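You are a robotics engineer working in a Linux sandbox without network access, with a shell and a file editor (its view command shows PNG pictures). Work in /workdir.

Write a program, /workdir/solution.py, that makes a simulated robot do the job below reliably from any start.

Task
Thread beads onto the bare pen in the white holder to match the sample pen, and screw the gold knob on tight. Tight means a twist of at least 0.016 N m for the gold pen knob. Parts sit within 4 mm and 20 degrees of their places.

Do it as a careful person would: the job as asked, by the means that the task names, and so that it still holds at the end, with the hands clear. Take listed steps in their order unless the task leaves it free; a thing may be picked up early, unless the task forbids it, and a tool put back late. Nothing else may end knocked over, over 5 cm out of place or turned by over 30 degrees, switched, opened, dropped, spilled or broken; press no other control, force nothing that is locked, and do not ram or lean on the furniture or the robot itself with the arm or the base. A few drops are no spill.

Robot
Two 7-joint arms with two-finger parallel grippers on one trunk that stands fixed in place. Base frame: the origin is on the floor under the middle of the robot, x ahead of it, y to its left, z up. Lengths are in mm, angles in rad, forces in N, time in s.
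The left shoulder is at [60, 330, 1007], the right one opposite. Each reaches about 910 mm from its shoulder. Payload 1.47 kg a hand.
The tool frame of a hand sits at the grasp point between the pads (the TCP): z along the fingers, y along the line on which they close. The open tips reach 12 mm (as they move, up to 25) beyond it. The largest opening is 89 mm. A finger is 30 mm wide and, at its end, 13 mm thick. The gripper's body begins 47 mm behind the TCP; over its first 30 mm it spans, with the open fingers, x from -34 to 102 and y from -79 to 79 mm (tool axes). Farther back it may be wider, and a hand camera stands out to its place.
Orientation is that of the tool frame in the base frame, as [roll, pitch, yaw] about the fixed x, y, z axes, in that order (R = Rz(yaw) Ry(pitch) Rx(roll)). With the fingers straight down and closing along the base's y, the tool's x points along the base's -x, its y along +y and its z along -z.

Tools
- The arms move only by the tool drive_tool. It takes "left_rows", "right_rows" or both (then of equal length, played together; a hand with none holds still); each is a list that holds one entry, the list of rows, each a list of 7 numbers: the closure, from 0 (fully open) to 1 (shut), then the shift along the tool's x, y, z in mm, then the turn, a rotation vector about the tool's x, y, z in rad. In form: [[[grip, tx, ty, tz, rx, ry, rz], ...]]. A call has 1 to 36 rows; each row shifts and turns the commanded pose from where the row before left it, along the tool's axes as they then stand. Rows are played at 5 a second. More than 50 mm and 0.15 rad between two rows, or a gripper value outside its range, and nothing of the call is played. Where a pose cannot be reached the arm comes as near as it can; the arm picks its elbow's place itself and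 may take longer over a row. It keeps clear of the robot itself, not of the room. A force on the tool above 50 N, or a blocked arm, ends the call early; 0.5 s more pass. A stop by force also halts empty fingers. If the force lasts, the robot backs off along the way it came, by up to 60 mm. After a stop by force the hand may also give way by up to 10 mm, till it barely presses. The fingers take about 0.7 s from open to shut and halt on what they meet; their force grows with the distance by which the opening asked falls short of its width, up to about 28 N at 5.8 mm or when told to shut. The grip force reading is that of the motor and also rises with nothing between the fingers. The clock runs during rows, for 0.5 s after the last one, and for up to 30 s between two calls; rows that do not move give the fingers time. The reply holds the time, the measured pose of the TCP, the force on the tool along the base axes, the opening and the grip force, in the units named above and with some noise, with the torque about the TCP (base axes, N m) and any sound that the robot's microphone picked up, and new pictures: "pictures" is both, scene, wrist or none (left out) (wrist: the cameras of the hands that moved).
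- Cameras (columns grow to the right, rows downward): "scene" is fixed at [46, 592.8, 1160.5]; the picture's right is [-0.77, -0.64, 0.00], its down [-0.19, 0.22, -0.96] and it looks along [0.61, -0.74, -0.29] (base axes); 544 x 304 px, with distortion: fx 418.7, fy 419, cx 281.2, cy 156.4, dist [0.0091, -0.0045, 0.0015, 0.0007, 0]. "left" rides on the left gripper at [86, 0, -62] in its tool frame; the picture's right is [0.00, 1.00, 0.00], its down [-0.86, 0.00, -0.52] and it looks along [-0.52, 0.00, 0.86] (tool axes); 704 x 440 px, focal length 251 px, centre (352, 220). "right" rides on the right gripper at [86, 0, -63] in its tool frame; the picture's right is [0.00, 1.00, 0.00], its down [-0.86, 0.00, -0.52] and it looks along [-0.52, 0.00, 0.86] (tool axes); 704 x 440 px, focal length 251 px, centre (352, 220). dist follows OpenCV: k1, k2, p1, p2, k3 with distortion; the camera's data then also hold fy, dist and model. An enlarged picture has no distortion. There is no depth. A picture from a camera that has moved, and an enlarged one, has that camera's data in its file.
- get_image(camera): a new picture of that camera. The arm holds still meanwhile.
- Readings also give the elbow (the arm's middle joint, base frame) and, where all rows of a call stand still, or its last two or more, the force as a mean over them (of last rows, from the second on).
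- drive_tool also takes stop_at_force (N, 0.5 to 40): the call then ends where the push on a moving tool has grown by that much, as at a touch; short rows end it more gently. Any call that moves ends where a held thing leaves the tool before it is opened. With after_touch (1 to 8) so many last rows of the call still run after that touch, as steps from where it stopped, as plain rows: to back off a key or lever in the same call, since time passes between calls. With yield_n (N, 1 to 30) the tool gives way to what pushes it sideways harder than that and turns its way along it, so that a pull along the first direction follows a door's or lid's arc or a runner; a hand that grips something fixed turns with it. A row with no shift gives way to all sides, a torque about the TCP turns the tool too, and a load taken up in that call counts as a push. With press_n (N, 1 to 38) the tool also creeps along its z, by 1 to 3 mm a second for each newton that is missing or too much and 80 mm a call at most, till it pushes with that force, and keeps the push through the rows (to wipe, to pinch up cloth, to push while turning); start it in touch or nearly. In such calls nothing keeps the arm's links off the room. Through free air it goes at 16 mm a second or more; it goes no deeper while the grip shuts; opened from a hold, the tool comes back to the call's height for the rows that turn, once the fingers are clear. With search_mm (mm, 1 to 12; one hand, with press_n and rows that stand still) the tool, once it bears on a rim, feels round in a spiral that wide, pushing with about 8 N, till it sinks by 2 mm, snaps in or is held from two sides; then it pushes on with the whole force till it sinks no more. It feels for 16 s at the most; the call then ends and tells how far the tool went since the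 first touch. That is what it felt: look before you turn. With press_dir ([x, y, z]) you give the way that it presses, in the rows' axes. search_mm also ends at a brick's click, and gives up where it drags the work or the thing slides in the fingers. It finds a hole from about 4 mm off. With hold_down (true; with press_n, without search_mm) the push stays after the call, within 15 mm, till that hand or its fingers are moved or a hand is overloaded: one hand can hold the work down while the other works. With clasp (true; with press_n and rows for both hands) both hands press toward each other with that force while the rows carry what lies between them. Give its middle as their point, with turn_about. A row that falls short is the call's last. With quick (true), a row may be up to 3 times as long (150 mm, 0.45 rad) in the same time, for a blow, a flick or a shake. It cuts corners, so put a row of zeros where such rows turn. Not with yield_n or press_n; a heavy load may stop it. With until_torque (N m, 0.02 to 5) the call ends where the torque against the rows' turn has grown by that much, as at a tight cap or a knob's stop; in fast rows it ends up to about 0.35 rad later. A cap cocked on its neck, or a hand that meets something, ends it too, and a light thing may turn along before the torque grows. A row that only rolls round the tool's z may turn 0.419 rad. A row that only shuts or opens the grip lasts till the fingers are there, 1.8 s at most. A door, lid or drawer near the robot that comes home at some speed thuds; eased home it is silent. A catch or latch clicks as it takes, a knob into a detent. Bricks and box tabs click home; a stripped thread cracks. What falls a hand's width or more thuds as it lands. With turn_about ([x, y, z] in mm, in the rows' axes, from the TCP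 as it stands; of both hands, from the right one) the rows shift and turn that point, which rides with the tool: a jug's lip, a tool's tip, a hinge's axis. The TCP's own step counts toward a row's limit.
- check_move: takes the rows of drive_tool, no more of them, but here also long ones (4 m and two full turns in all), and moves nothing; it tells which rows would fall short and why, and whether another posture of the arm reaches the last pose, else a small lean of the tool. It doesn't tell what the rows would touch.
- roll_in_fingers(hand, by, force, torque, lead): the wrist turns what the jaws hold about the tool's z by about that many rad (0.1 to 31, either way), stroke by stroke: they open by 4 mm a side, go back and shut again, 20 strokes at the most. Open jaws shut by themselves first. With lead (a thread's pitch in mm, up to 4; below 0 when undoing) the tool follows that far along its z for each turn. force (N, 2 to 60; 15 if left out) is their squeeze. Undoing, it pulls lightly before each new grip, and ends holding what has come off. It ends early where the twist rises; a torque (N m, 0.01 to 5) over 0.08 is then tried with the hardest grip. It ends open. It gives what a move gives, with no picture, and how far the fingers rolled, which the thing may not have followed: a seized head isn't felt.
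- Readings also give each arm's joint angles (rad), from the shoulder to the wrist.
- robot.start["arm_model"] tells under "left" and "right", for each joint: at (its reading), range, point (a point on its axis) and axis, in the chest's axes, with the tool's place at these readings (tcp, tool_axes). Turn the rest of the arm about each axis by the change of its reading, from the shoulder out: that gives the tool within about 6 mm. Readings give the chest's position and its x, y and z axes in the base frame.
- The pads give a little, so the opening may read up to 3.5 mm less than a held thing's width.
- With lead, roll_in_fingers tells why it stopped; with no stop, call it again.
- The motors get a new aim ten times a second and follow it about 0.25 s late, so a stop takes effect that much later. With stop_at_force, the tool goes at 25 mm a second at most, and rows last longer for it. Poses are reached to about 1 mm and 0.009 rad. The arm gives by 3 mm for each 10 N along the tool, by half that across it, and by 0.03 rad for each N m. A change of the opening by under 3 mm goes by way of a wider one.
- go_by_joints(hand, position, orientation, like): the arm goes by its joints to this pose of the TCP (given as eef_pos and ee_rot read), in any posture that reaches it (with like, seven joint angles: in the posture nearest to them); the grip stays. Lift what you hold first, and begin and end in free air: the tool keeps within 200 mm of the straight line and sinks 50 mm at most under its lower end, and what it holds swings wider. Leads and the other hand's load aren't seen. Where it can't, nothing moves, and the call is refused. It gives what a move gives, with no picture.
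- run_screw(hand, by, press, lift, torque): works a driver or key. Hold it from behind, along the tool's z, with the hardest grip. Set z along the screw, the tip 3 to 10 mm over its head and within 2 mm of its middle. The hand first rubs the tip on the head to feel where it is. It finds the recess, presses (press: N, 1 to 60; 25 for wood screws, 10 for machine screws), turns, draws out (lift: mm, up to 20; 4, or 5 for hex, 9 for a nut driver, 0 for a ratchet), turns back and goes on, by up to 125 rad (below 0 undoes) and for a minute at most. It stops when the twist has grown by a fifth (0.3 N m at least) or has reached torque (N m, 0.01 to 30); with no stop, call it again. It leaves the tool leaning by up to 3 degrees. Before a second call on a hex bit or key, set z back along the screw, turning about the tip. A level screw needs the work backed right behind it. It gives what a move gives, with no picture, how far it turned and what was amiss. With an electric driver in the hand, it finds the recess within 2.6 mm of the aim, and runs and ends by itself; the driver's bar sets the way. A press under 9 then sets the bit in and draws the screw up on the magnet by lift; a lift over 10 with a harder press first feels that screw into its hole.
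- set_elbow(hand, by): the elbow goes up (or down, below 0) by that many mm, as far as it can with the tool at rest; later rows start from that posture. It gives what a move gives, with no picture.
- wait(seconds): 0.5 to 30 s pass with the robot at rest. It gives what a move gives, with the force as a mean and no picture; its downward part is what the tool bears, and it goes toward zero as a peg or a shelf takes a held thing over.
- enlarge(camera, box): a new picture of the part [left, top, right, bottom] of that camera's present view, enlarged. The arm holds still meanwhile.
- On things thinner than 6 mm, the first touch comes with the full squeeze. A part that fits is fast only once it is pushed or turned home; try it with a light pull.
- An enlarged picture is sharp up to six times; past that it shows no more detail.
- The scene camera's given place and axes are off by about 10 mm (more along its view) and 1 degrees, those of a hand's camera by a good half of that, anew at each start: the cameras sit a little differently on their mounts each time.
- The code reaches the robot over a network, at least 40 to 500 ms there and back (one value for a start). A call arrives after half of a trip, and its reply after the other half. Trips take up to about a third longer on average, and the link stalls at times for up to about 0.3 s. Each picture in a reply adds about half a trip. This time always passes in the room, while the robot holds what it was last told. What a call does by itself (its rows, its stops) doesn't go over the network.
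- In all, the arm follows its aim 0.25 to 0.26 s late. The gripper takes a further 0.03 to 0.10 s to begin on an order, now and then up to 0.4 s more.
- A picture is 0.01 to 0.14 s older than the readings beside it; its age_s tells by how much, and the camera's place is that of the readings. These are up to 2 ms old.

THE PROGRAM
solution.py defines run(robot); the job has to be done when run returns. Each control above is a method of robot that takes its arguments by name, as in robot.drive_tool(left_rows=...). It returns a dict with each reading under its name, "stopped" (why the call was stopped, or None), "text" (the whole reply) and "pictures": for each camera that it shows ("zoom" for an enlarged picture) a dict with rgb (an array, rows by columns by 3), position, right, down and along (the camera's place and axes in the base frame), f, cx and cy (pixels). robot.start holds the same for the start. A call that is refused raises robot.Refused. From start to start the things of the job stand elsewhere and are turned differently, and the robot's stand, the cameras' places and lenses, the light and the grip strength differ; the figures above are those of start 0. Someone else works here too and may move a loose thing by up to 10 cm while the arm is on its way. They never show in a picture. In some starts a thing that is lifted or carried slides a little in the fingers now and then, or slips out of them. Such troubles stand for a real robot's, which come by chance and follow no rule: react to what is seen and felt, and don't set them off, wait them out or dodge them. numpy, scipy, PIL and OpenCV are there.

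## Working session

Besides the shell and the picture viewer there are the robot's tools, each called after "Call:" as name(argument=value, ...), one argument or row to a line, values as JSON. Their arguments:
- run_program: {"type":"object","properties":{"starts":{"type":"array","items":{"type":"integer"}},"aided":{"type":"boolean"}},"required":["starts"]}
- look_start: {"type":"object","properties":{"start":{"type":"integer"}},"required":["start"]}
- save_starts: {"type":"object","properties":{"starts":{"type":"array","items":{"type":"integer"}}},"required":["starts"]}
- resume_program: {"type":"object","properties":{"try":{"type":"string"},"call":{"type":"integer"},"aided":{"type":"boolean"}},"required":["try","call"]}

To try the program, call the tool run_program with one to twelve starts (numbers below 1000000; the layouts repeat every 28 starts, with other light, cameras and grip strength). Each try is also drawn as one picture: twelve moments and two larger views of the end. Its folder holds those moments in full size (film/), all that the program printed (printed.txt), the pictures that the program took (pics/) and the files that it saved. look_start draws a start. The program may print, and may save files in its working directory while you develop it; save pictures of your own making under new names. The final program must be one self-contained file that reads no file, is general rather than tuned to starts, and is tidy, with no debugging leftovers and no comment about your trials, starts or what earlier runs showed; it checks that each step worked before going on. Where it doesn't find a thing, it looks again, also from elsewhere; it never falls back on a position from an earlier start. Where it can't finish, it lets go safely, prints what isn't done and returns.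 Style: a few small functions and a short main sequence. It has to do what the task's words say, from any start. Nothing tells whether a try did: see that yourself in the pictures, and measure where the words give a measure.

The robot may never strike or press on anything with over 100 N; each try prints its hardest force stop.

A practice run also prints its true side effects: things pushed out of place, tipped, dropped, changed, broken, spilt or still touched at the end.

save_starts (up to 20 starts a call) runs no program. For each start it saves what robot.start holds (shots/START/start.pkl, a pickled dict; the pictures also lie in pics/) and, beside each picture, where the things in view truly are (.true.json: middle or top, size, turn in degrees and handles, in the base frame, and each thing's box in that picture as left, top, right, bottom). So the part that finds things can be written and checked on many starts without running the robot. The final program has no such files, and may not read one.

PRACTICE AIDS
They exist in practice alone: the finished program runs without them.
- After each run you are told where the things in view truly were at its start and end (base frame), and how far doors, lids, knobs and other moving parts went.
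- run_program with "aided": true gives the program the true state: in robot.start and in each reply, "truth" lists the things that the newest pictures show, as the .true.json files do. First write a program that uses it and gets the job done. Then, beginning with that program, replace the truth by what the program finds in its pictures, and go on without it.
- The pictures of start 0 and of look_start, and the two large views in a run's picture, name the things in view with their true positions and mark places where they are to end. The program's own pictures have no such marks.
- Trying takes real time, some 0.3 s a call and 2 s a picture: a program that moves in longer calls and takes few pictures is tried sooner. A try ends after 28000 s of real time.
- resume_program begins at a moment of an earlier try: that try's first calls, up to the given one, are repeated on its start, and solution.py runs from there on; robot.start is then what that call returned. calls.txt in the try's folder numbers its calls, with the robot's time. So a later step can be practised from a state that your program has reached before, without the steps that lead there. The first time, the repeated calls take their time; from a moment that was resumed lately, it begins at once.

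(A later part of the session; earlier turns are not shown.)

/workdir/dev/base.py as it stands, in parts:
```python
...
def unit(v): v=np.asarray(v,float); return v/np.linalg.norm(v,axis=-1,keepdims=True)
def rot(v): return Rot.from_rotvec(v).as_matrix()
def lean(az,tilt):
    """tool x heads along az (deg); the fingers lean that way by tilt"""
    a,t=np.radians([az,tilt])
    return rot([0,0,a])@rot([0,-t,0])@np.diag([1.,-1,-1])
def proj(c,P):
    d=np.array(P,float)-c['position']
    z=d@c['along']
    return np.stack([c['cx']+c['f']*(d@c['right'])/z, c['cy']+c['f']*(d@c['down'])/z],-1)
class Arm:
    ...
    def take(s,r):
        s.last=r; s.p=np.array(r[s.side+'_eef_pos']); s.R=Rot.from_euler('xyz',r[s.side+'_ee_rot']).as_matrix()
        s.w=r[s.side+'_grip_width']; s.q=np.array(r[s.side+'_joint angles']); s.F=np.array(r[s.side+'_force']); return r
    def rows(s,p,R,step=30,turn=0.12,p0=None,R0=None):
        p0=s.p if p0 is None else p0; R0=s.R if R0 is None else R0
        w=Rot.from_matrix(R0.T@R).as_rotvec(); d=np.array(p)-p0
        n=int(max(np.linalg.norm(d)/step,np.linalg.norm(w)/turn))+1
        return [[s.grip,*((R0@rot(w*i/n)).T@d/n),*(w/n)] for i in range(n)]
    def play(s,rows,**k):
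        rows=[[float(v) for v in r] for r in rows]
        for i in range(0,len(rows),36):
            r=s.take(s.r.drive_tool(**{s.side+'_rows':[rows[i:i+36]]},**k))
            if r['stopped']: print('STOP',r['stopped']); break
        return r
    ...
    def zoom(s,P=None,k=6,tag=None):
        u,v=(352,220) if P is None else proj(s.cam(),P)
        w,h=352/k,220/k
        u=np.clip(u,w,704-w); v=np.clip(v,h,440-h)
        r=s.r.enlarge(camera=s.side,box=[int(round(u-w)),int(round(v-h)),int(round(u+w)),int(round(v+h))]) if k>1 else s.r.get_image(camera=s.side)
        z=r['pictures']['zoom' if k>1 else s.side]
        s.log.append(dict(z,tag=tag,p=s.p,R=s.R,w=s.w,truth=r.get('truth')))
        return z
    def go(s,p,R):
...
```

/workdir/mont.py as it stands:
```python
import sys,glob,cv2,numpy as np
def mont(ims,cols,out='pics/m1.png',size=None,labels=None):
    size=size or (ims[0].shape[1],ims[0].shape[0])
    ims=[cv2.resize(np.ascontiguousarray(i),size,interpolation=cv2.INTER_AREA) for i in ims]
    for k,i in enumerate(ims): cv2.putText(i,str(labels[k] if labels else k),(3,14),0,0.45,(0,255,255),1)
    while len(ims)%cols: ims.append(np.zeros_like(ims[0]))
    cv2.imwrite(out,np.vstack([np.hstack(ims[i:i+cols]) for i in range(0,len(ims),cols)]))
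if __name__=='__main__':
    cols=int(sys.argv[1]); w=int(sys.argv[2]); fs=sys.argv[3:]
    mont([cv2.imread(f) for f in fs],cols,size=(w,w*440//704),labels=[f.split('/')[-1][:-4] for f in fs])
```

View /workdir/pics/m1.png

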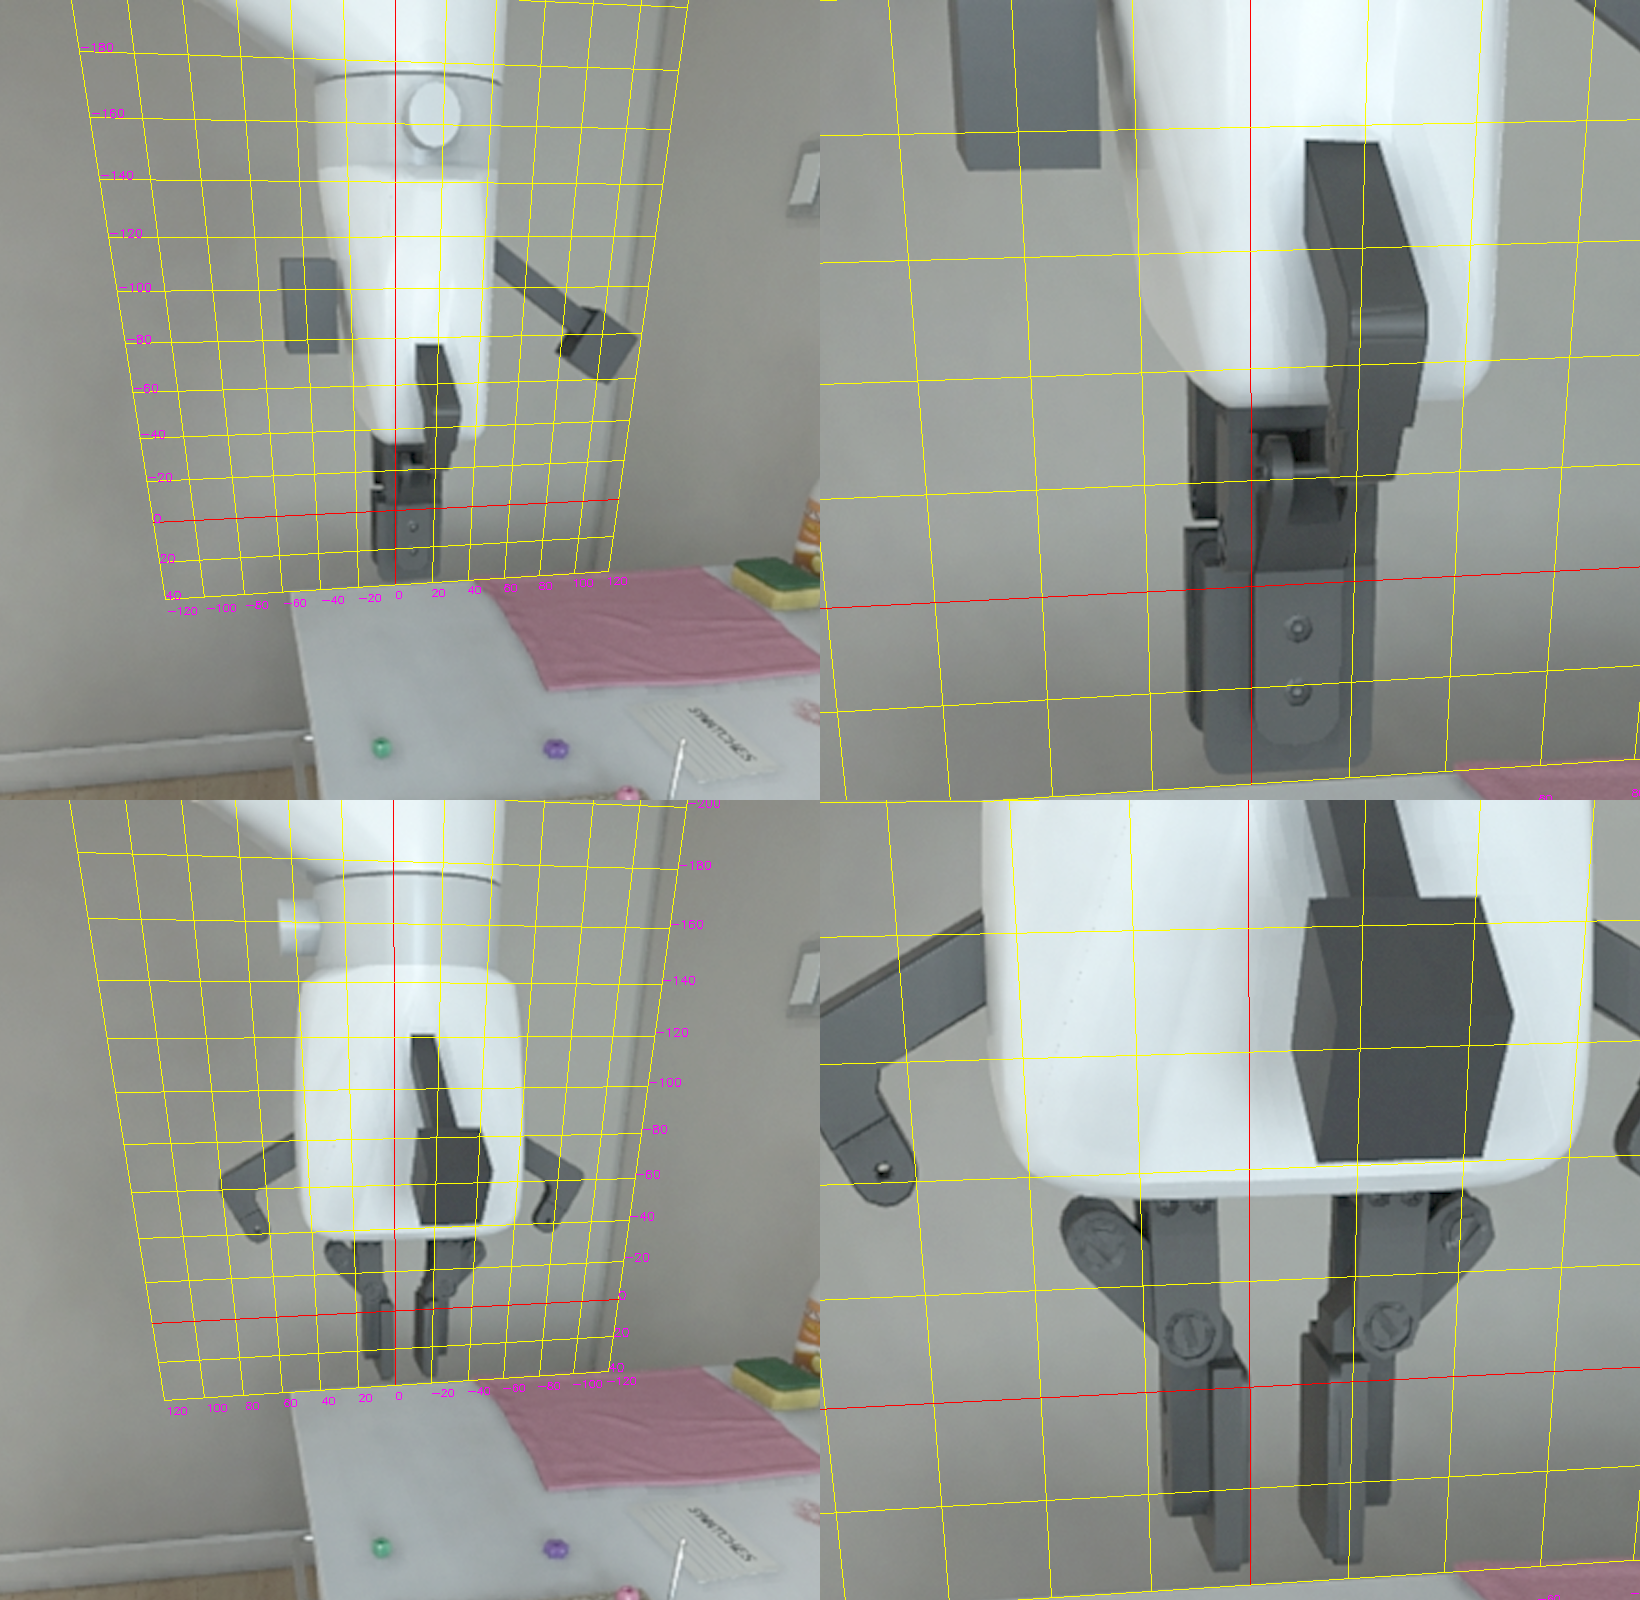

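```bash
cd /workdir; cat > dev/e3.py <<'E'
def run(robot):
    arms=[Arm(robot,'left'),Arm(robot,'right')]
    park=lambda a,m: a.go([380,m*480,1080],lean(0,10))
    park(arms[1],-1)
    for a,m in zip(arms,(1,-1)):
        for i,(x,y,z,az,t) in enumerate([(500,200,1010,-10,35),(620,330,1000,-75,42),(690,170,1000,-60,20),(560,40,1000,15,22),(470,60,1000,-25,50)]):
            p=np.array([x,m*y,z]); R=lean(m*az,t)
            if i==0: a.go(p,R); a.grip=0.7
            a.play(a.rows(p,R)+[[a.grip,0,0,0,0,0,0]]*2,pictures='none')
            print(a.side,a.p-p,a.q)
            z=robot.enlarge(camera=a.side,box=[117,0,587,293])
            a.take(z); a.log.append(dict(z['pictures']['zoom'],p=a.p,R=a.R,w=a.w,truth=z.get('truth'),side=a.side))
        a.zoom(a.p+a.R@[0,0,15],3,tag='fingers')
        park(a,m)
    pickle.dump([a.log for a in arms],open('log.pkl','wb'))
E
cat dev/base.py dev/e3.py > solution.py
```

```text
(no output)
```

Call:
run_program(
  starts=[0,5],
  aided=true,
)

```text
start 0: the program crashed; ended at 10 s after 4 calls; force stops 0; side effects: none; picture: runs/009_start0/film.png
truly, at the start (base frame, mm): bare pen stand middle [665.0, -40.0, 844.0], turned -88.0 degrees; blue hexagon bead middle [613.0, 132.0, 763.0], turned -123.0 degrees; white round bead middle [587.0, 37.0, 764.0], turned -81.0 degrees; purple flower bead middle [683.0, 251.0, 754.0], turned 32.0 degrees; green cube bead middle [694.0, 208.0, 756.0], turned -122.0 degrees; red barrel bead middle [746.0, -13.0, 764.0], turned -62.0 degrees; yellow star bead middle [571.0, -199.0, 761.0], turned 104.0 degrees; pink round bead middle [623.0, 209.0, 757.0], turned 136.0 degrees; gold pen knob middle [552.0, -136.0, 758.0], turned -92.0 degrees; black round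 bead middle [602.0, 81.0, 765.0], turned -65.0 degrees; orange cube bead middle [664.0, 33.0, 764.0], turned 27.0 degrees
truly, at the end (base frame, mm): bare pen stand middle [665.0, -40.0, 844.0], turned -88.0 degrees; blue hexagon bead middle [613.0, 132.0, 763.0], turned -123.0 degrees; white round bead middle [587.0, 37.0, 764.0], turned -81.0 degrees; purple flower bead middle [683.0, 251.0, 754.0], turned 32.0 degrees; green cube bead middle [694.0, 208.0, 756.0], turned -122.0 degrees; red barrel bead middle [746.0, -13.0, 764.0], turned -62.0 degrees; yellow star bead middle [571.0, -199.0, 761.0], turned 104.0 degrees; pink round bead middle [623.0, 209.0, 757.0], turned 136.0 degrees; gold pen knob middle [552.0, -136.0, 758.0], turned -92.0 degrees; black round bead middle [602.0, 81.0, 765.0], turned -65.0 degrees; orange cube bead middle [664.0, 33.0, 764.0], turned 27.0 degrees; cream bead board middle [664.0, -20.0, 754.0], turned -88.0 degrees; swatch card middle [850.0, 223.0, 751.0], turned -86.0 degrees
right go [ 380 -480 1080] err [-0.2 -0.6  0.4] [-0.05 -0.26  0.11] q [-1.1  -0.63  0.44  2.25  0.38  1.36 -0.78] like [-0.44 -0.3   0.    1.5   0.    0.8  -0.44] 3.4 [19.2, -202.3, 1272.3]
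left go [ 500  200 1010] err [ 0.   0.4 -0.1] [ 0.01 -0.34  0.12] q [ 1.06 -0.55 -0.72  2.52 -0.85  0.57  0.75] like [0.29 0.3  0.   1.5  0.   0.8  0.11] 7.9 [32.8, 448.4, 1278.1]
left [-0.3 -0.7  0.1] [ 1.04 -0.55 -0.71  2.52 -0.86  0.56  0.76]
Traceback (most recent call last):
  File "solution.py", line 69, in run
    a.take(z); a.log.append(dict(z['pictures']['zoom'],p=a.p,R=a.R,w=a.w,truth=z.get('truth'),side=a.side))
    ~~~~~~^^^
  File "solution.py", line 18, in take
    s.last=r; s.p=np.array(r[s.side+'_eef_pos']); s.R=Rot.from_euler('xyz',r[s.side+'_ee_rot']).as_matrix()
                           ~^^^^^^^^^^^^^^^^^^^
KeyError: 'left_eef_pos'

start 5: the program crashed; ended at 11 s after 4 calls; force stops 0; side effects: none; picture: runs/009_start5/film.png
truly, at the start (base frame, mm): bare pen stand middle [777.0, 43.0, 844.0], turned 179.0 degrees; blue hexagon bead middle [723.0, 137.0, 763.0], turned 37.0 degrees; white round bead middle [694.0, -10.0, 764.0], turned -118.0 degrees; purple flower bead middle [681.0, 247.0, 754.0], turned -139.0 degrees; green cube bead middle [580.0, 279.0, 756.0], turned -33.0 degrees; red barrel bead middle [588.0, 49.0, 764.0], turned -106.0 degrees; yellow star bead middle [636.0, 36.0, 762.0], turned 28.0 degrees; pink round bead middle [596.0, 185.0, 765.0], turned -167.0 degrees; gold pen knob middle [570.0, -33.0, 766.0], turned -54.0 degrees; finished sample pen middle [712.0, -95.0, 849.0], turned -90.0 degrees; black round bead middle [601.0, 138.0, 765.0], turned -67.0 degrees; cream bead board middle [660.0, 35.0, 754.0], turned -90.0 degrees
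truly, at the end (base frame, mm): bare pen stand middle [777.0, 43.0, 844.0], turned 179.0 degrees; blue hexagon bead middle [723.0, 137.0, 763.0], turned 37.0 degrees; white round bead middle [694.0, -10.0, 764.0], turned -118.0 degrees; purple flower bead middle [681.0, 247.0, 754.0], turned -139.0 degrees; green cube bead middle [580.0, 279.0, 756.0], turned -33.0 degrees; red barrel bead middle [588.0, 49.0, 764.0], turned -106.0 degrees; yellow star bead middle [636.0, 36.0, 762.0], turned 28.0 degrees; pink round bead middle [596.0, 185.0, 765.0], turned -167.0 degrees; gold pen knob middle [570.0, -33.0, 766.0], turned -54.0 degrees; black round bead middle [601.0, 138.0, 765.0], turned -67.0 degrees; orange cube bead middle [662.0, 88.0, 764.0], turned 25.0 degrees; cream bead board middle [660.0, 35.0, 754.0], turned -90.0 degrees; finished sample pen middle [712.0, -95.0, 849.0], turned -90.0 degrees; swatch card middle [850.0, 273.0, 751.0], turned -86.0 degrees
right go [ 380 -480 1080] err [0.2 0.  0. ] [-0.17  0.03  0.11] q [-1.1  -0.63  0.44  2.25  0.38  1.35 -0.78] like [-0.44 -0.3   0.    1.5   0.    0.8  -0.44] 3.8 [19.0, -197.5, 1273.5]
left go [ 500  200 1010] err [ 0.1 -0.1  0.1] [-0.02  0.01 -0.03] q [ 1.04 -0.54 -0.71  2.52 -0.85  0.56  0.75] like [0.29 0.3  0.   1.5  0.   0.8  0.11] 8.7 [31.4, 445.3, 1278.9]
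left [ 0.1 -0.1  0.1] [ 1.04 -0.54 -0.71  2.52 -0.85  0.56  0.75]
Traceback (most recent call last):
  File "solution.py", line 69, in run
    a.take(z); a.log.append(dict(z['pictures']['zoom'],p=a.p,R=a.R,w=a.w,truth=z.get('truth'),side=a.side))
    ~~~~~~^^^
  File "solution.py", line 18, in take
    s.last=r; s.p=np.array(r[s.side+'_eef_pos']); s.R=Rot.from_euler('xyz',r[s.side+'_ee_rot']).as_matrix()
                           ~^^^^^^^^^^^^^^^^^^^
KeyError: 'left_eef_pos'
```

```bash
cd /workdir; d=$(ls -d runs/*/ | tail -1); python3 mont.py 3 560 $(ls $d/pics/*.png | grep -v 000_)
```

```text
(no output)
```

View /workdir/pics/m1.png

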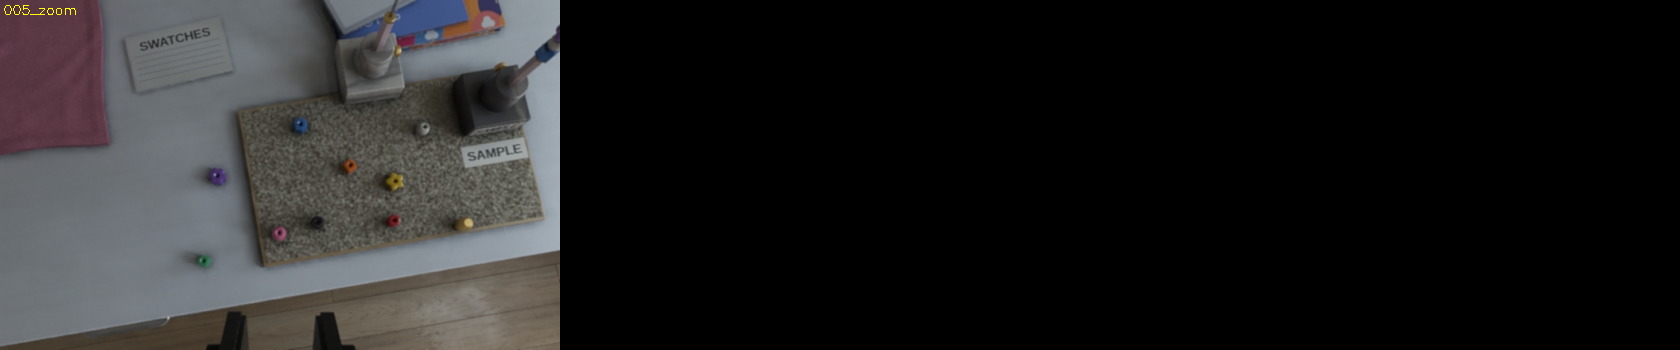

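```bash
cd /workdir; sed -i 's/a.take(z); a.log/a.log/; s/(500,200,1010,-10,35),(620,330,1000,-75,42),(690,170,1000,-60,20),(560,40,1000,15,22),(470,60,1000,-25,50)/(510,200,1040,-10,35),(620,330,1030,-75,42),(680,170,1030,-60,20),(560,40,1030,15,22),(480,60,1020,-25,50)/' dev/e3.py; cat dev/base.py dev/e3.py > solution.py
```

```text
(no output)
```

Call:
run_program(
  starts=[0,5],
  aided=true,
)

```text
start 0: the program ran to its end; ended at 50 s after 27 calls; force stops 0; side effects: none; picture: runs/010_start0/film.png
truly, at the start (base frame, mm): bare pen stand middle [665.0, -40.0, 844.0], turned -88.0 degrees; blue hexagon bead middle [613.0, 132.0, 763.0], turned -123.0 degrees; white round bead middle [587.0, 37.0, 764.0], turned -81.0 degrees; purple flower bead middle [683.0, 251.0, 754.0], turned 32.0 degrees; green cube bead middle [694.0, 208.0, 756.0], turned -122.0 degrees; red barrel bead middle [746.0, -13.0, 764.0], turned -62.0 degrees; yellow star bead middle [571.0, -199.0, 761.0], turned 104.0 degrees; pink round bead middle [623.0, 209.0, 757.0], turned 136.0 degrees; gold pen knob middle [552.0, -136.0, 758.0], turned -92.0 degrees; black round bead middle [602.0, 81.0, 765.0], turned -65.0 degrees; orange cube bead middle [664.0, 33.0, 764.0], turned 27.0 degrees
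truly, at the end (base frame, mm): bare pen stand middle [665.0, -40.0, 844.0], turned -88.0 degrees; blue hexagon bead middle [613.0, 132.0, 763.0], turned -123.0 degrees; white round bead middle [587.0, 37.0, 764.0], turned -81.0 degrees; purple flower bead middle [683.0, 251.0, 754.0], turned 32.0 degrees; green cube bead middle [694.0, 208.0, 756.0], turned -122.0 degrees; red barrel bead middle [746.0, -13.0, 764.0], turned -62.0 degrees; yellow star bead middle [571.0, -199.0, 761.0], turned 104.0 degrees; pink round bead middle [623.0, 209.0, 757.0], turned 136.0 degrees; gold pen knob middle [552.0, -136.0, 758.0], turned -92.0 degrees
truly, parts that move: top left drawer slides from 0 (shut) to 360 (open) mm: 0 at the start, 0 to 0 on the way, 0 at the end
right go [ 380 -480 1080] err [ 0.1 -0.7  0.1] [-0.07  0.03  0.23] q [-1.1  -0.63  0.44  2.25  0.38  1.35 -0.78] like [-0.44 -0.3   0.    1.5   0.    0.8  -0.44] 3.5 [18.2, -202.3, 1272.3]
left go [ 510  200 1040] err [-0.3  0.3 -0.1] [ 0.26 -0.11  0.26] q [ 0.99 -0.52 -0.64  2.45 -0.72  0.61  0.64] like [0.28 0.3  0.   1.5  0.   0.8  0.11] 7.9 [26.8, 436.4, 1282.1]
left [0.1 0.7 0.2] [ 0.99 -0.52 -0.64  2.45 -0.71  0.6   0.64]
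left [ 0.1 -0.5 -0.4] [ 1.78 -1.11 -1.46  1.74 -0.49  1.16 -1.02]
left [ 0.1 -0.1  0.3] [ 2.45 -0.8  -1.81  1.41 -0.61  1.2  -0.48]
left [-1.5 -0.3  0.3] [ 2.78 -0.3  -2.01  1.75 -0.67  1.12  1.25]
left [1.5 0.  0. ] [ 3.08  0.37 -2.37  2.59  0.72 -0.02 -0.38]
left go [ 380  480 1080] err [-0.1  0.   0.3] [-0.19  0.03 -0.11] q [-0.47 -0.56 -0.02  2.27  0.08  1.28 -0.5 ] like [-0.44  0.3   0.    1.5   0.    0.8  -0.44] 26.7 [-38.9, 282.4, 1284.3]
right go [ 510 -200 1040] err [ 0.1  0.3 -0.6] [ 0.16 -0.11  0.07] q [ 0.98 -0.52 -0.63  2.45 -0.7   0.6   0.64] like [ 0.28 -0.3   0.    1.5   0.    0.8   0.11] 30.0 [24.6, -435.4, 1281.7]
right [-0.3 -0.4  1.1] [ 0.97 -0.52 -0.62  2.45 -0.71  0.6   0.64]
right [ 0.4 -0.3 -1.6] [ 1.78 -1.11 -1.46  1.73 -0.49  1.16 -1.02]
right [ 0.1 -0.6  2.2] [ 2.45 -0.8  -1.81  1.4  -0.61  1.22 -0.49]
right [-0.5  0.2  0. ] [ 2.78 -0.31 -2.01  1.74 -0.67  1.12  1.24]
right [-0.3  1.5 -1.6] [ 3.08  0.37 -2.36  2.59  0.73 -0.03 -0.38]
right go [ 380 -480 1080] err [0.1 0.  0.2] [-0.09 -0.09 -0.  ] q [-1.1  -0.63  0.44  2.25  0.37  1.35 -0.78] like [-0.44 -0.3   0.    1.5   0.    0.8  -0.44] 49.8 [19.8, -200.6, 1271.3]

start 5: the program ran to its end; ended at 53 s after 27 calls; force stops 0; side effects: none; picture: runs/010_start5/film.png
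truly, at the start (base frame, mm): bare pen stand middle [777.0, 43.0, 844.0], turned 179.0 degrees; blue hexagon bead middle [723.0, 137.0, 763.0], turned 37.0 degrees; white round bead middle [694.0, -10.0, 764.0], turned -118.0 degrees; purple flower bead middle [681.0, 247.0, 754.0], turned -139.0 degrees; green cube bead middle [580.0, 279.0, 756.0], turned -33.0 degrees; red barrel bead middle [588.0, 49.0, 764.0], turned -106.0 degrees; yellow star bead middle [636.0, 36.0, 762.0], turned 28.0 degrees; pink round bead middle [596.0, 185.0, 765.0], turned -167.0 degrees; gold pen knob middle [570.0, -33.0, 766.0], turned -54.0 degrees; finished sample pen middle [712.0, -95.0, 849.0], turned -90.0 degrees; black round bead middle [601.0, 138.0, 765.0], turned -67.0 degrees; cream bead board middle [660.0, 35.0, 754.0], turned -90.0 degrees
truly, at the end (base frame, mm): bare pen stand middle [777.0, 43.0, 844.0], turned 179.0 degrees; blue hexagon bead middle [723.0, 137.0, 763.0], turned 37.0 degrees; white round bead middle [694.0, -10.0, 764.0], turned -118.0 degrees; purple flower bead middle [681.0, 247.0, 754.0], turned -139.0 degrees; green cube bead middle [580.0, 279.0, 756.0], turned -33.0 degrees; red barrel bead middle [588.0, 49.0, 764.0], turned -106.0 degrees; yellow star bead middle [636.0, 36.0, 762.0], turned 28.0 degrees; pink round bead middle [596.0, 185.0, 765.0], turned -167.0 degrees; gold pen knob middle [570.0, -33.0, 766.0], turned -54.0 degrees
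truly, parts that move: top left drawer slides from 0 (shut) to 360 (open) mm: 0 at the start, 0 to 0 on the way, 0 at the end
right go [ 380 -480 1080] err [-0.5  0.2 -0.4] [-0.03  0.2   0.  ] q [-1.1  -0.63  0.44  2.26  0.38  1.35 -0.79] like [-0.44 -0.3   0.    1.5   0.    0.8  -0.44] 3.8 [18.0, -196.5, 1272.5]
left go [ 510  200 1040] err [-0.1 -0.2  0. ] [ 0.11  0.18 -0.03] q [ 0.96 -0.51 -0.61  2.46 -0.71  0.59  0.64] like [0.28 0.3  0.   1.5  0.   0.8  0.11] 8.5 [25.4, 432.3, 1282.9]
left [ 0.1 -0.1  0.2] [ 0.97 -0.51 -0.62  2.45 -0.7   0.6   0.63]
left [ 0.2 -0.1 -0.2] [ 1.78 -1.1  -1.47  1.73 -0.48  1.16 -1.02]
left [-0.5 -0.6  1.9] [ 2.44 -0.79 -1.81  1.42 -0.6   1.19 -0.49]
left [ 0.5 -0.3 -1. ] [ 2.79 -0.32 -2.02  1.74 -0.67  1.13  1.24]
left [-1.5  1.  -0.3] [ 3.08  0.38 -2.36  2.59  0.77 -0.02 -0.41]
left go [ 380  480 1080] err [-0.3  0.3  0.3] [-0.19 -0.03 -0.11] q [-0.46 -0.56 -0.02  2.27  0.07  1.28 -0.5 ] like [-0.44  0.3   0.    1.5   0.    0.8  -0.44] 29.0 [-38.2, 280.7, 1282.1]
right go [ 510 -200 1040] err [-0.1  0.4 -0.2] [-0.19  0.01 -0.02] q [ 0.98 -0.52 -0.63  2.45 -0.72  0.6   0.65] like [ 0.28 -0.3   0.    1.5   0.    0.8   0.11] 32.3 [27.1, -435.9, 1285.5]
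right [ 0.6 -0.7 -0.5] [ 0.99 -0.52 -0.64  2.45 -0.71  0.6   0.64]
right [-0.3  0.5  1. ] [ 1.78 -1.1  -1.46  1.73 -0.47  1.16 -1.03]
right [-0.3 -1.4 -1.7] [ 2.44 -0.8  -1.8   1.42 -0.62  1.2  -0.48]
right [-1.1  1.3  1.1] [ 2.78 -0.31 -2.01  1.74 -0.68  1.13  1.24]
right [1.1 1.5 1.2] [ 3.08  0.37 -2.37  2.58  0.73 -0.02 -0.38]
right go [ 380 -480 1080] err [-0.4  0.2 -0.6] [-0.24 -0.03  0.17] q [-1.09 -0.63  0.44  2.26  0.37  1.35 -0.78] like [-0.44 -0.3   0.    1.5   0.    0.8  -0.44] 53.4 [18.3, -198.0, 1271.4]
```

```bash
cd /workdir; d=$(ls -d runs/*/ | tail -1); python3 mont.py 3 560 $(ls $d/pics/*.png | grep -v 000_)
```

```text
(no output)
```

View /workdir/pics/m1.png

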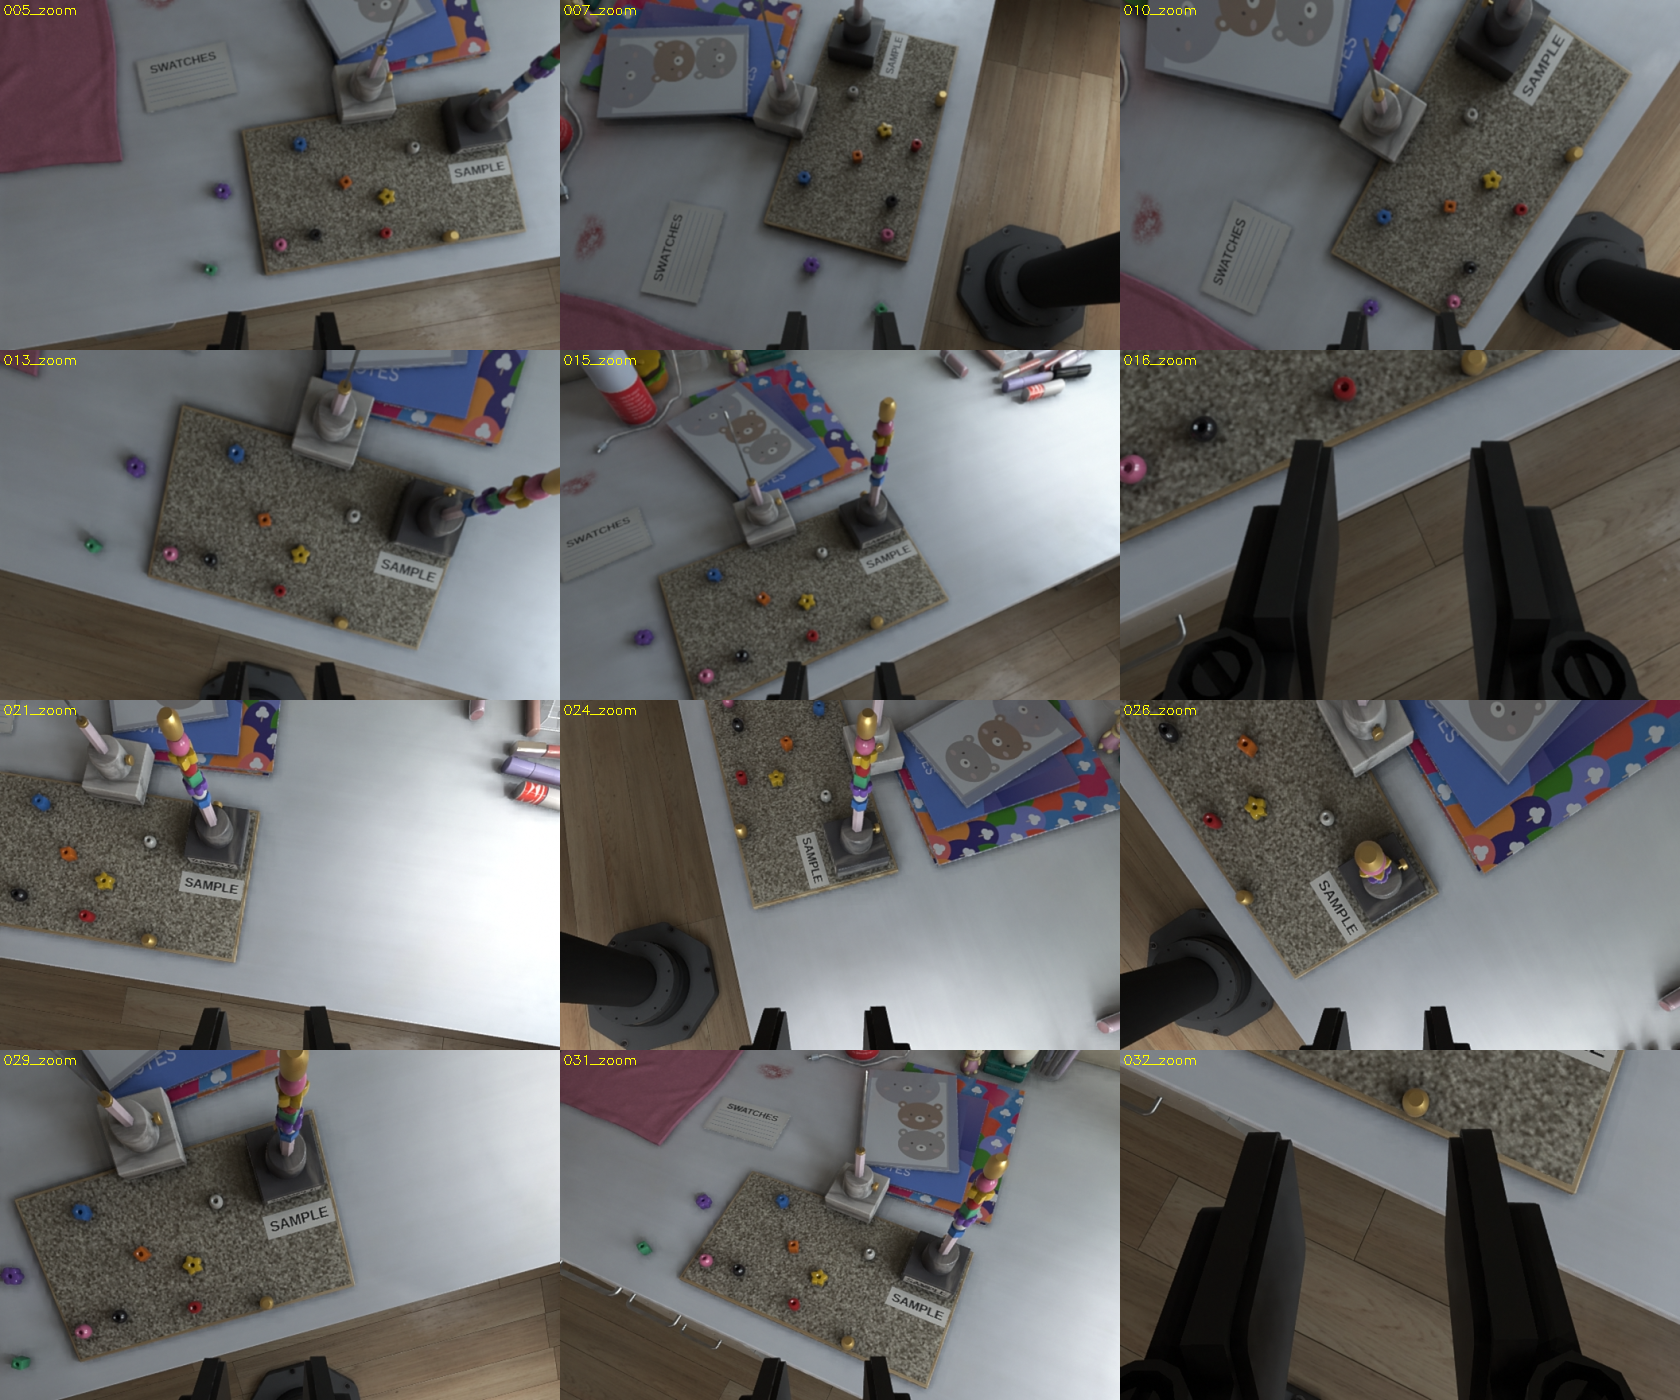

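```bash
cd /workdir; cat > cal.py <<'E'
import pickle,sys,glob,itertools; sys.path.insert(0,'dev')
from base import *
from scipy.optimize import least_squares
def axes(c): return np.array([c['right'],c['down'],c['along']]).T
def corrected(c,x):
    A=axes(c); u,_,v=np.linalg.svd(A); A=u@v
    B=A@rot(x[3:6])
    return dict(c,position=c['position']+A@x[:3],right=B[:,0],down=B[:,1],along=B[:,2],f=c['f']*(1+(x[6] if len(x)>6 else 0)))
def rays(c,uv): return unit(np.c_[(uv-[c['cx'],c['cy']])/c['f'],np.ones(len(uv))]@axes(c).T)
def H(c,z,o,s):
    K=np.array([[c['f'],0,c['cx']],[0,c['f'],c['cy']],[0,0,1]])
    return K@axes(c).T@np.c_[[0,-s,0],[-s,0,0],np.array([o[0],o[1],z])-c['position']]
def calib(views,nf=6,off=0.0):
    sift=cv2.SIFT_create(2500,contrastThreshold=0.015); F=[]
    for c in views:
        h=H(c,758,(1000,450),0.9)
        g=cv2.cvtColor(c['rgb'],cv2.COLOR_RGB2GRAY)
        o=cv2.warpPerspective(g,h,(1000,660),flags=cv2.INTER_CUBIC|cv2.WARP_INVERSE_MAP)
        k,d=sift.detectAndCompute(o,None)
        xy=np.array([p.pt for p in k]); F.append((xy,d,cv2.perspectiveTransform(xy[None],h)[0]+off))
    M=[]
    for i,j in itertools.combinations(range(len(views)),2):
        m=np.array([(a.queryIdx,a.trainIdx) for a,b in cv2.BFMatcher().knnMatch(F[i][1],F[j][1],k=2) if a.distance<.7*b.distance])
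        m=m[np.linalg.norm(F[i][0][m[:,0]]-F[j][0][m[:,1]],axis=1)<40]
        M.append((i,j,F[i][2][m[:,0]],F[j][2][m[:,1]]))
    def res(x,pts=False):
        C=[corrected(c,x) for c in views]; out=[]; P=[]
        for i,j,a,b in M:
            ra,rb=rays(C[i],a),rays(C[j],b); n=np.cross(ra,rb); d=C[j]['position']-C[i]['position']
            out.append(unit(n)@d)
            P.append(C[i]['position']+ra*((np.cross(d,rb)*n).sum(1)/(n*n).sum(1))[:,None])
        return np.vstack(P) if pts else np.concatenate(out)
    x=np.zeros(nf)
    for fs in (3,.3): s=least_squares(res,x,loss='cauchy',f_scale=fs,x_scale=[1,1,1,.003,.003,.003,.003][:nf]); x=s.x
    r=res(x); P=res(x,True)[abs(r)<.3]
    b=P[abs(P[:,2]-758)<4]
    pl=np.linalg.lstsq(np.c_[b[:,:2]-b[:,:2].mean(0),np.ones(len(b))],b[:,2],rcond=None)[0]
    print(len(r),'med',np.median(abs(r)).round(3),'x',x[:3],np.degrees(x[3:6]),x[6:]*100,'z',np.median(b[:,2]).round(2),np.degrees(pl[:2]),[round(float(np.median(q)),2) for q in np.split(r,np.cumsum([len(m[2]) for m in M])[:-1])])
    return x
if __name__=='__main__':
  for f in sys.argv[1:]:
    for log in pickle.load(open(f+'/log.pkl','rb')):
        t=time.time()
        for nf,off in ((6,0),(6,.5),(7,0),(7,.5)): x=calib(log[:5],nf,off)
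        print(time.time()-t)
E
python3 cal.py runs/010_start*; cat runs/010_start0/pics/005_zoom.json
```

```text
7184 med 0.134 x [ -0.49   1.92 -14.43] [0.18 0.64 0.44] [] z 757.01 [ 0.04 -0.12] [-0.01, -0.16, 0.12, 0.05, -0.42, -0.07, 0.02, 0.06, -0.01, 0.01]
7184 med 0.127 x [ -0.76   1.54 -14.34] [0.19 0.6  0.43] [] z 756.86 [ 0.04 -0.1 ] [-0.0, -0.13, 0.12, 0.04, -0.39, -0.07, 0.02, 0.04, 0.0, 0.03]
7184 med 0.128 x [ -0.57   1.89 -12.88] [0.18 0.65 0.45] [-0.43] z 757.28 [ 0.07 -0.16] [-0.04, -0.1, 0.16, 0.05, -0.33, -0.04, -0.0, 0.05, -0.0, 0.03]
7184 med 0.119 x [ -0.82   1.5  -12.81] [0.19 0.61 0.44] [-0.42] z 757.1 [ 0.09 -0.13] [-0.03, -0.07, 0.15, 0.04, -0.31, -0.04, -0.01, 0.04, 0.0, 0.05]
14.669984340667725
7513 med 0.142 x [10.38  2.29 -8.96] [-0.11 -0.35 -0.29] [] z 758.52 [-0.    0.14] [-0.11, 0.18, 0.01, -0.08, 0.43, 0.08, -0.17, 0.01, 0.08, 0.08]
7513 med 0.16 x [ 9.91  1.69 -8.81] [-0.12 -0.36 -0.28] [] z 758.37 [0.01 0.13] [-0.12, 0.24, 0.02, -0.08, 0.52, 0.08, -0.18, 0.01, 0.1, 0.1]
7513 med 0.128 x [10.36  2.11 -6.66] [-0.13 -0.34 -0.29] [-0.64] z 758.74 [0.03 0.17] [-0.08, 0.12, -0.01, -0.05, 0.33, 0.05, -0.12, -0.0, 0.07, 0.05]
7513 med 0.134 x [ 9.91  1.46 -5.72] [-0.15 -0.36 -0.29] [-0.86] z 758.67 [0.05 0.17] [-0.07, 0.15, -0.01, -0.06, 0.36, 0.06, -0.13, -0.01, 0.06, 0.04]
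14.153640747070312
12262 med 0.126 x [-0.4  -2.64 -4.41] [ 0.42  0.05 -0.3 ] [] z 757.55 [-0.13 -0.13] [-0.12, -0.12, -0.13, -0.01, 0.24, 0.13, -0.07, 0.09, 0.0, -0.1]
12262 med 0.118 x [-0.66 -3.   -4.35] [ 0.43  0.01 -0.31] [] z 757.37 [-0.13 -0.09] [-0.12, -0.08, -0.11, -0.02, 0.25, 0.13, -0.07, 0.08, 0.0, -0.1]
12262 med 0.126 x [-0.39 -2.57 -5.54] [ 0.42  0.04 -0.3 ] [0.31] z 757.48 [-0.15 -0.12] [-0.12, -0.14, -0.13, -0.01, 0.2, 0.11, -0.06, 0.08, -0.0, -0.11]
12262 med 0.119 x [-0.63 -2.95 -5.49] [ 0.44  0.01 -0.31] [0.31] z 757.31 [-0.15 -0.08] [-0.11, -0.11, -0.12, -0.01, 0.21, 0.12, -0.06, 0.07, 0.0, -0.1]
18.526169538497925
10440 med 0.101 x [5.33 1.28 9.25] [-0.01  0.26  0.95] [] z 756.5 [-0.17 -0.22] [0.07, 0.09, 0.12, 0.02, -0.21, -0.1, 0.03, -0.05, 0.0, 0.07]
10440 med 0.1 x [4.93 0.83 9.5 ] [0.   0.24 0.96] [] z 756.36 [-0.18 -0.2 ] [0.06, 0.14, 0.13, 0.01, -0.14, -0.08, 0.02, -0.05, 0.01, 0.09]
10440 med 0.1 x [5.33 1.26 9.35] [-0.01  0.26  0.95] [-0.03] z 756.51 [-0.17 -0.22] [0.08, 0.08, 0.11, 0.02, -0.22, -0.1, 0.04, -0.05, -0.0, 0.07]
10440 med 0.097 x [ 4.93  0.68 10.27] [-0.02  0.25  0.95] [-0.24] z 756.41 [-0.16 -0.21] [0.08, 0.09, 0.11, 0.02, -0.2, -0.09, 0.04, -0.05, -0.01, 0.07]
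16.409318685531616
{"position": [543.4, 194.0, 1139.9], "right": [-0.1731, -0.9849, 0.0065], "down": [-0.9828, 0.1723, -0.0654], "along": [0.0633, -0.0177, -0.9978], "f": 376.2, "cx": 352.0, "cy": 329.5, "age_s": 0.139}
```

```bash
cd /workdir; cat > cal2.py <<'E'
from cal import *
from mont import mont
ims=[]
for f in sys.argv[1:]:
    for log in pickle.load(open(f+'/log.pkl','rb')):
        x=calib(log[:5],6,0.); z=log[5]; c=corrected(z,x)
        im=np.clip((z['rgb']/255.)**0.5*255,0,255).astype(np.uint8)[:,:,::-1].copy()
        im=cv2.resize(im,None,fx=2,fy=2,interpolation=cv2.INTER_CUBIC); w=z['w']/2; print(z['w'])
        for s in(1,-1):
            for y in (w,w+6):
                pts=np.array([[15,s*y,-12],[15,s*y,21],[13.8,s*y,23.8],[11,s*y,25],[-15,s*y,25]])
                uv=proj(c,z['p']+pts@z['R'].T)*2+.5
                cv2.polylines(im,[np.round(uv*16).astype(np.int32)],False,(0,255,0),1,cv2.LINE_AA,4)
        u=int(proj(c,z['p']+z['R']@[0,0,10])[0]*2); ims.append(np.pad(im,((0,0),(400,400),(0,0)))[100:800,u:u+800])
mont(ims,2)
E
python3 cal2.py runs/010_start*
```

```text
7184 med 0.134 x [ -0.49   1.92 -14.43] [0.18 0.64 0.44] [] z 757.01 [ 0.04 -0.12] [-0.01, -0.16, 0.12, 0.05, -0.42, -0.07, 0.02, 0.06, -0.01, 0.01]
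26.4
7513 med 0.142 x [10.38  2.29 -8.96] [-0.11 -0.35 -0.29] [] z 758.52 [-0.    0.14] [-0.11, 0.18, 0.01, -0.08, 0.43, 0.08, -0.17, 0.01, 0.08, 0.08]
27.0
12262 med 0.126 x [-0.4  -2.64 -4.41] [ 0.42  0.05 -0.3 ] [] z 757.55 [-0.13 -0.13] [-0.12, -0.12, -0.13, -0.01, 0.24, 0.13, -0.07, 0.09, 0.0, -0.1]
26.7
10440 med 0.101 x [5.33 1.28 9.25] [-0.01  0.26  0.95] [] z 756.5 [-0.17 -0.22] [0.07, 0.09, 0.12, 0.02, -0.21, -0.1, 0.03, -0.05, 0.0, 0.07]
26.7
```

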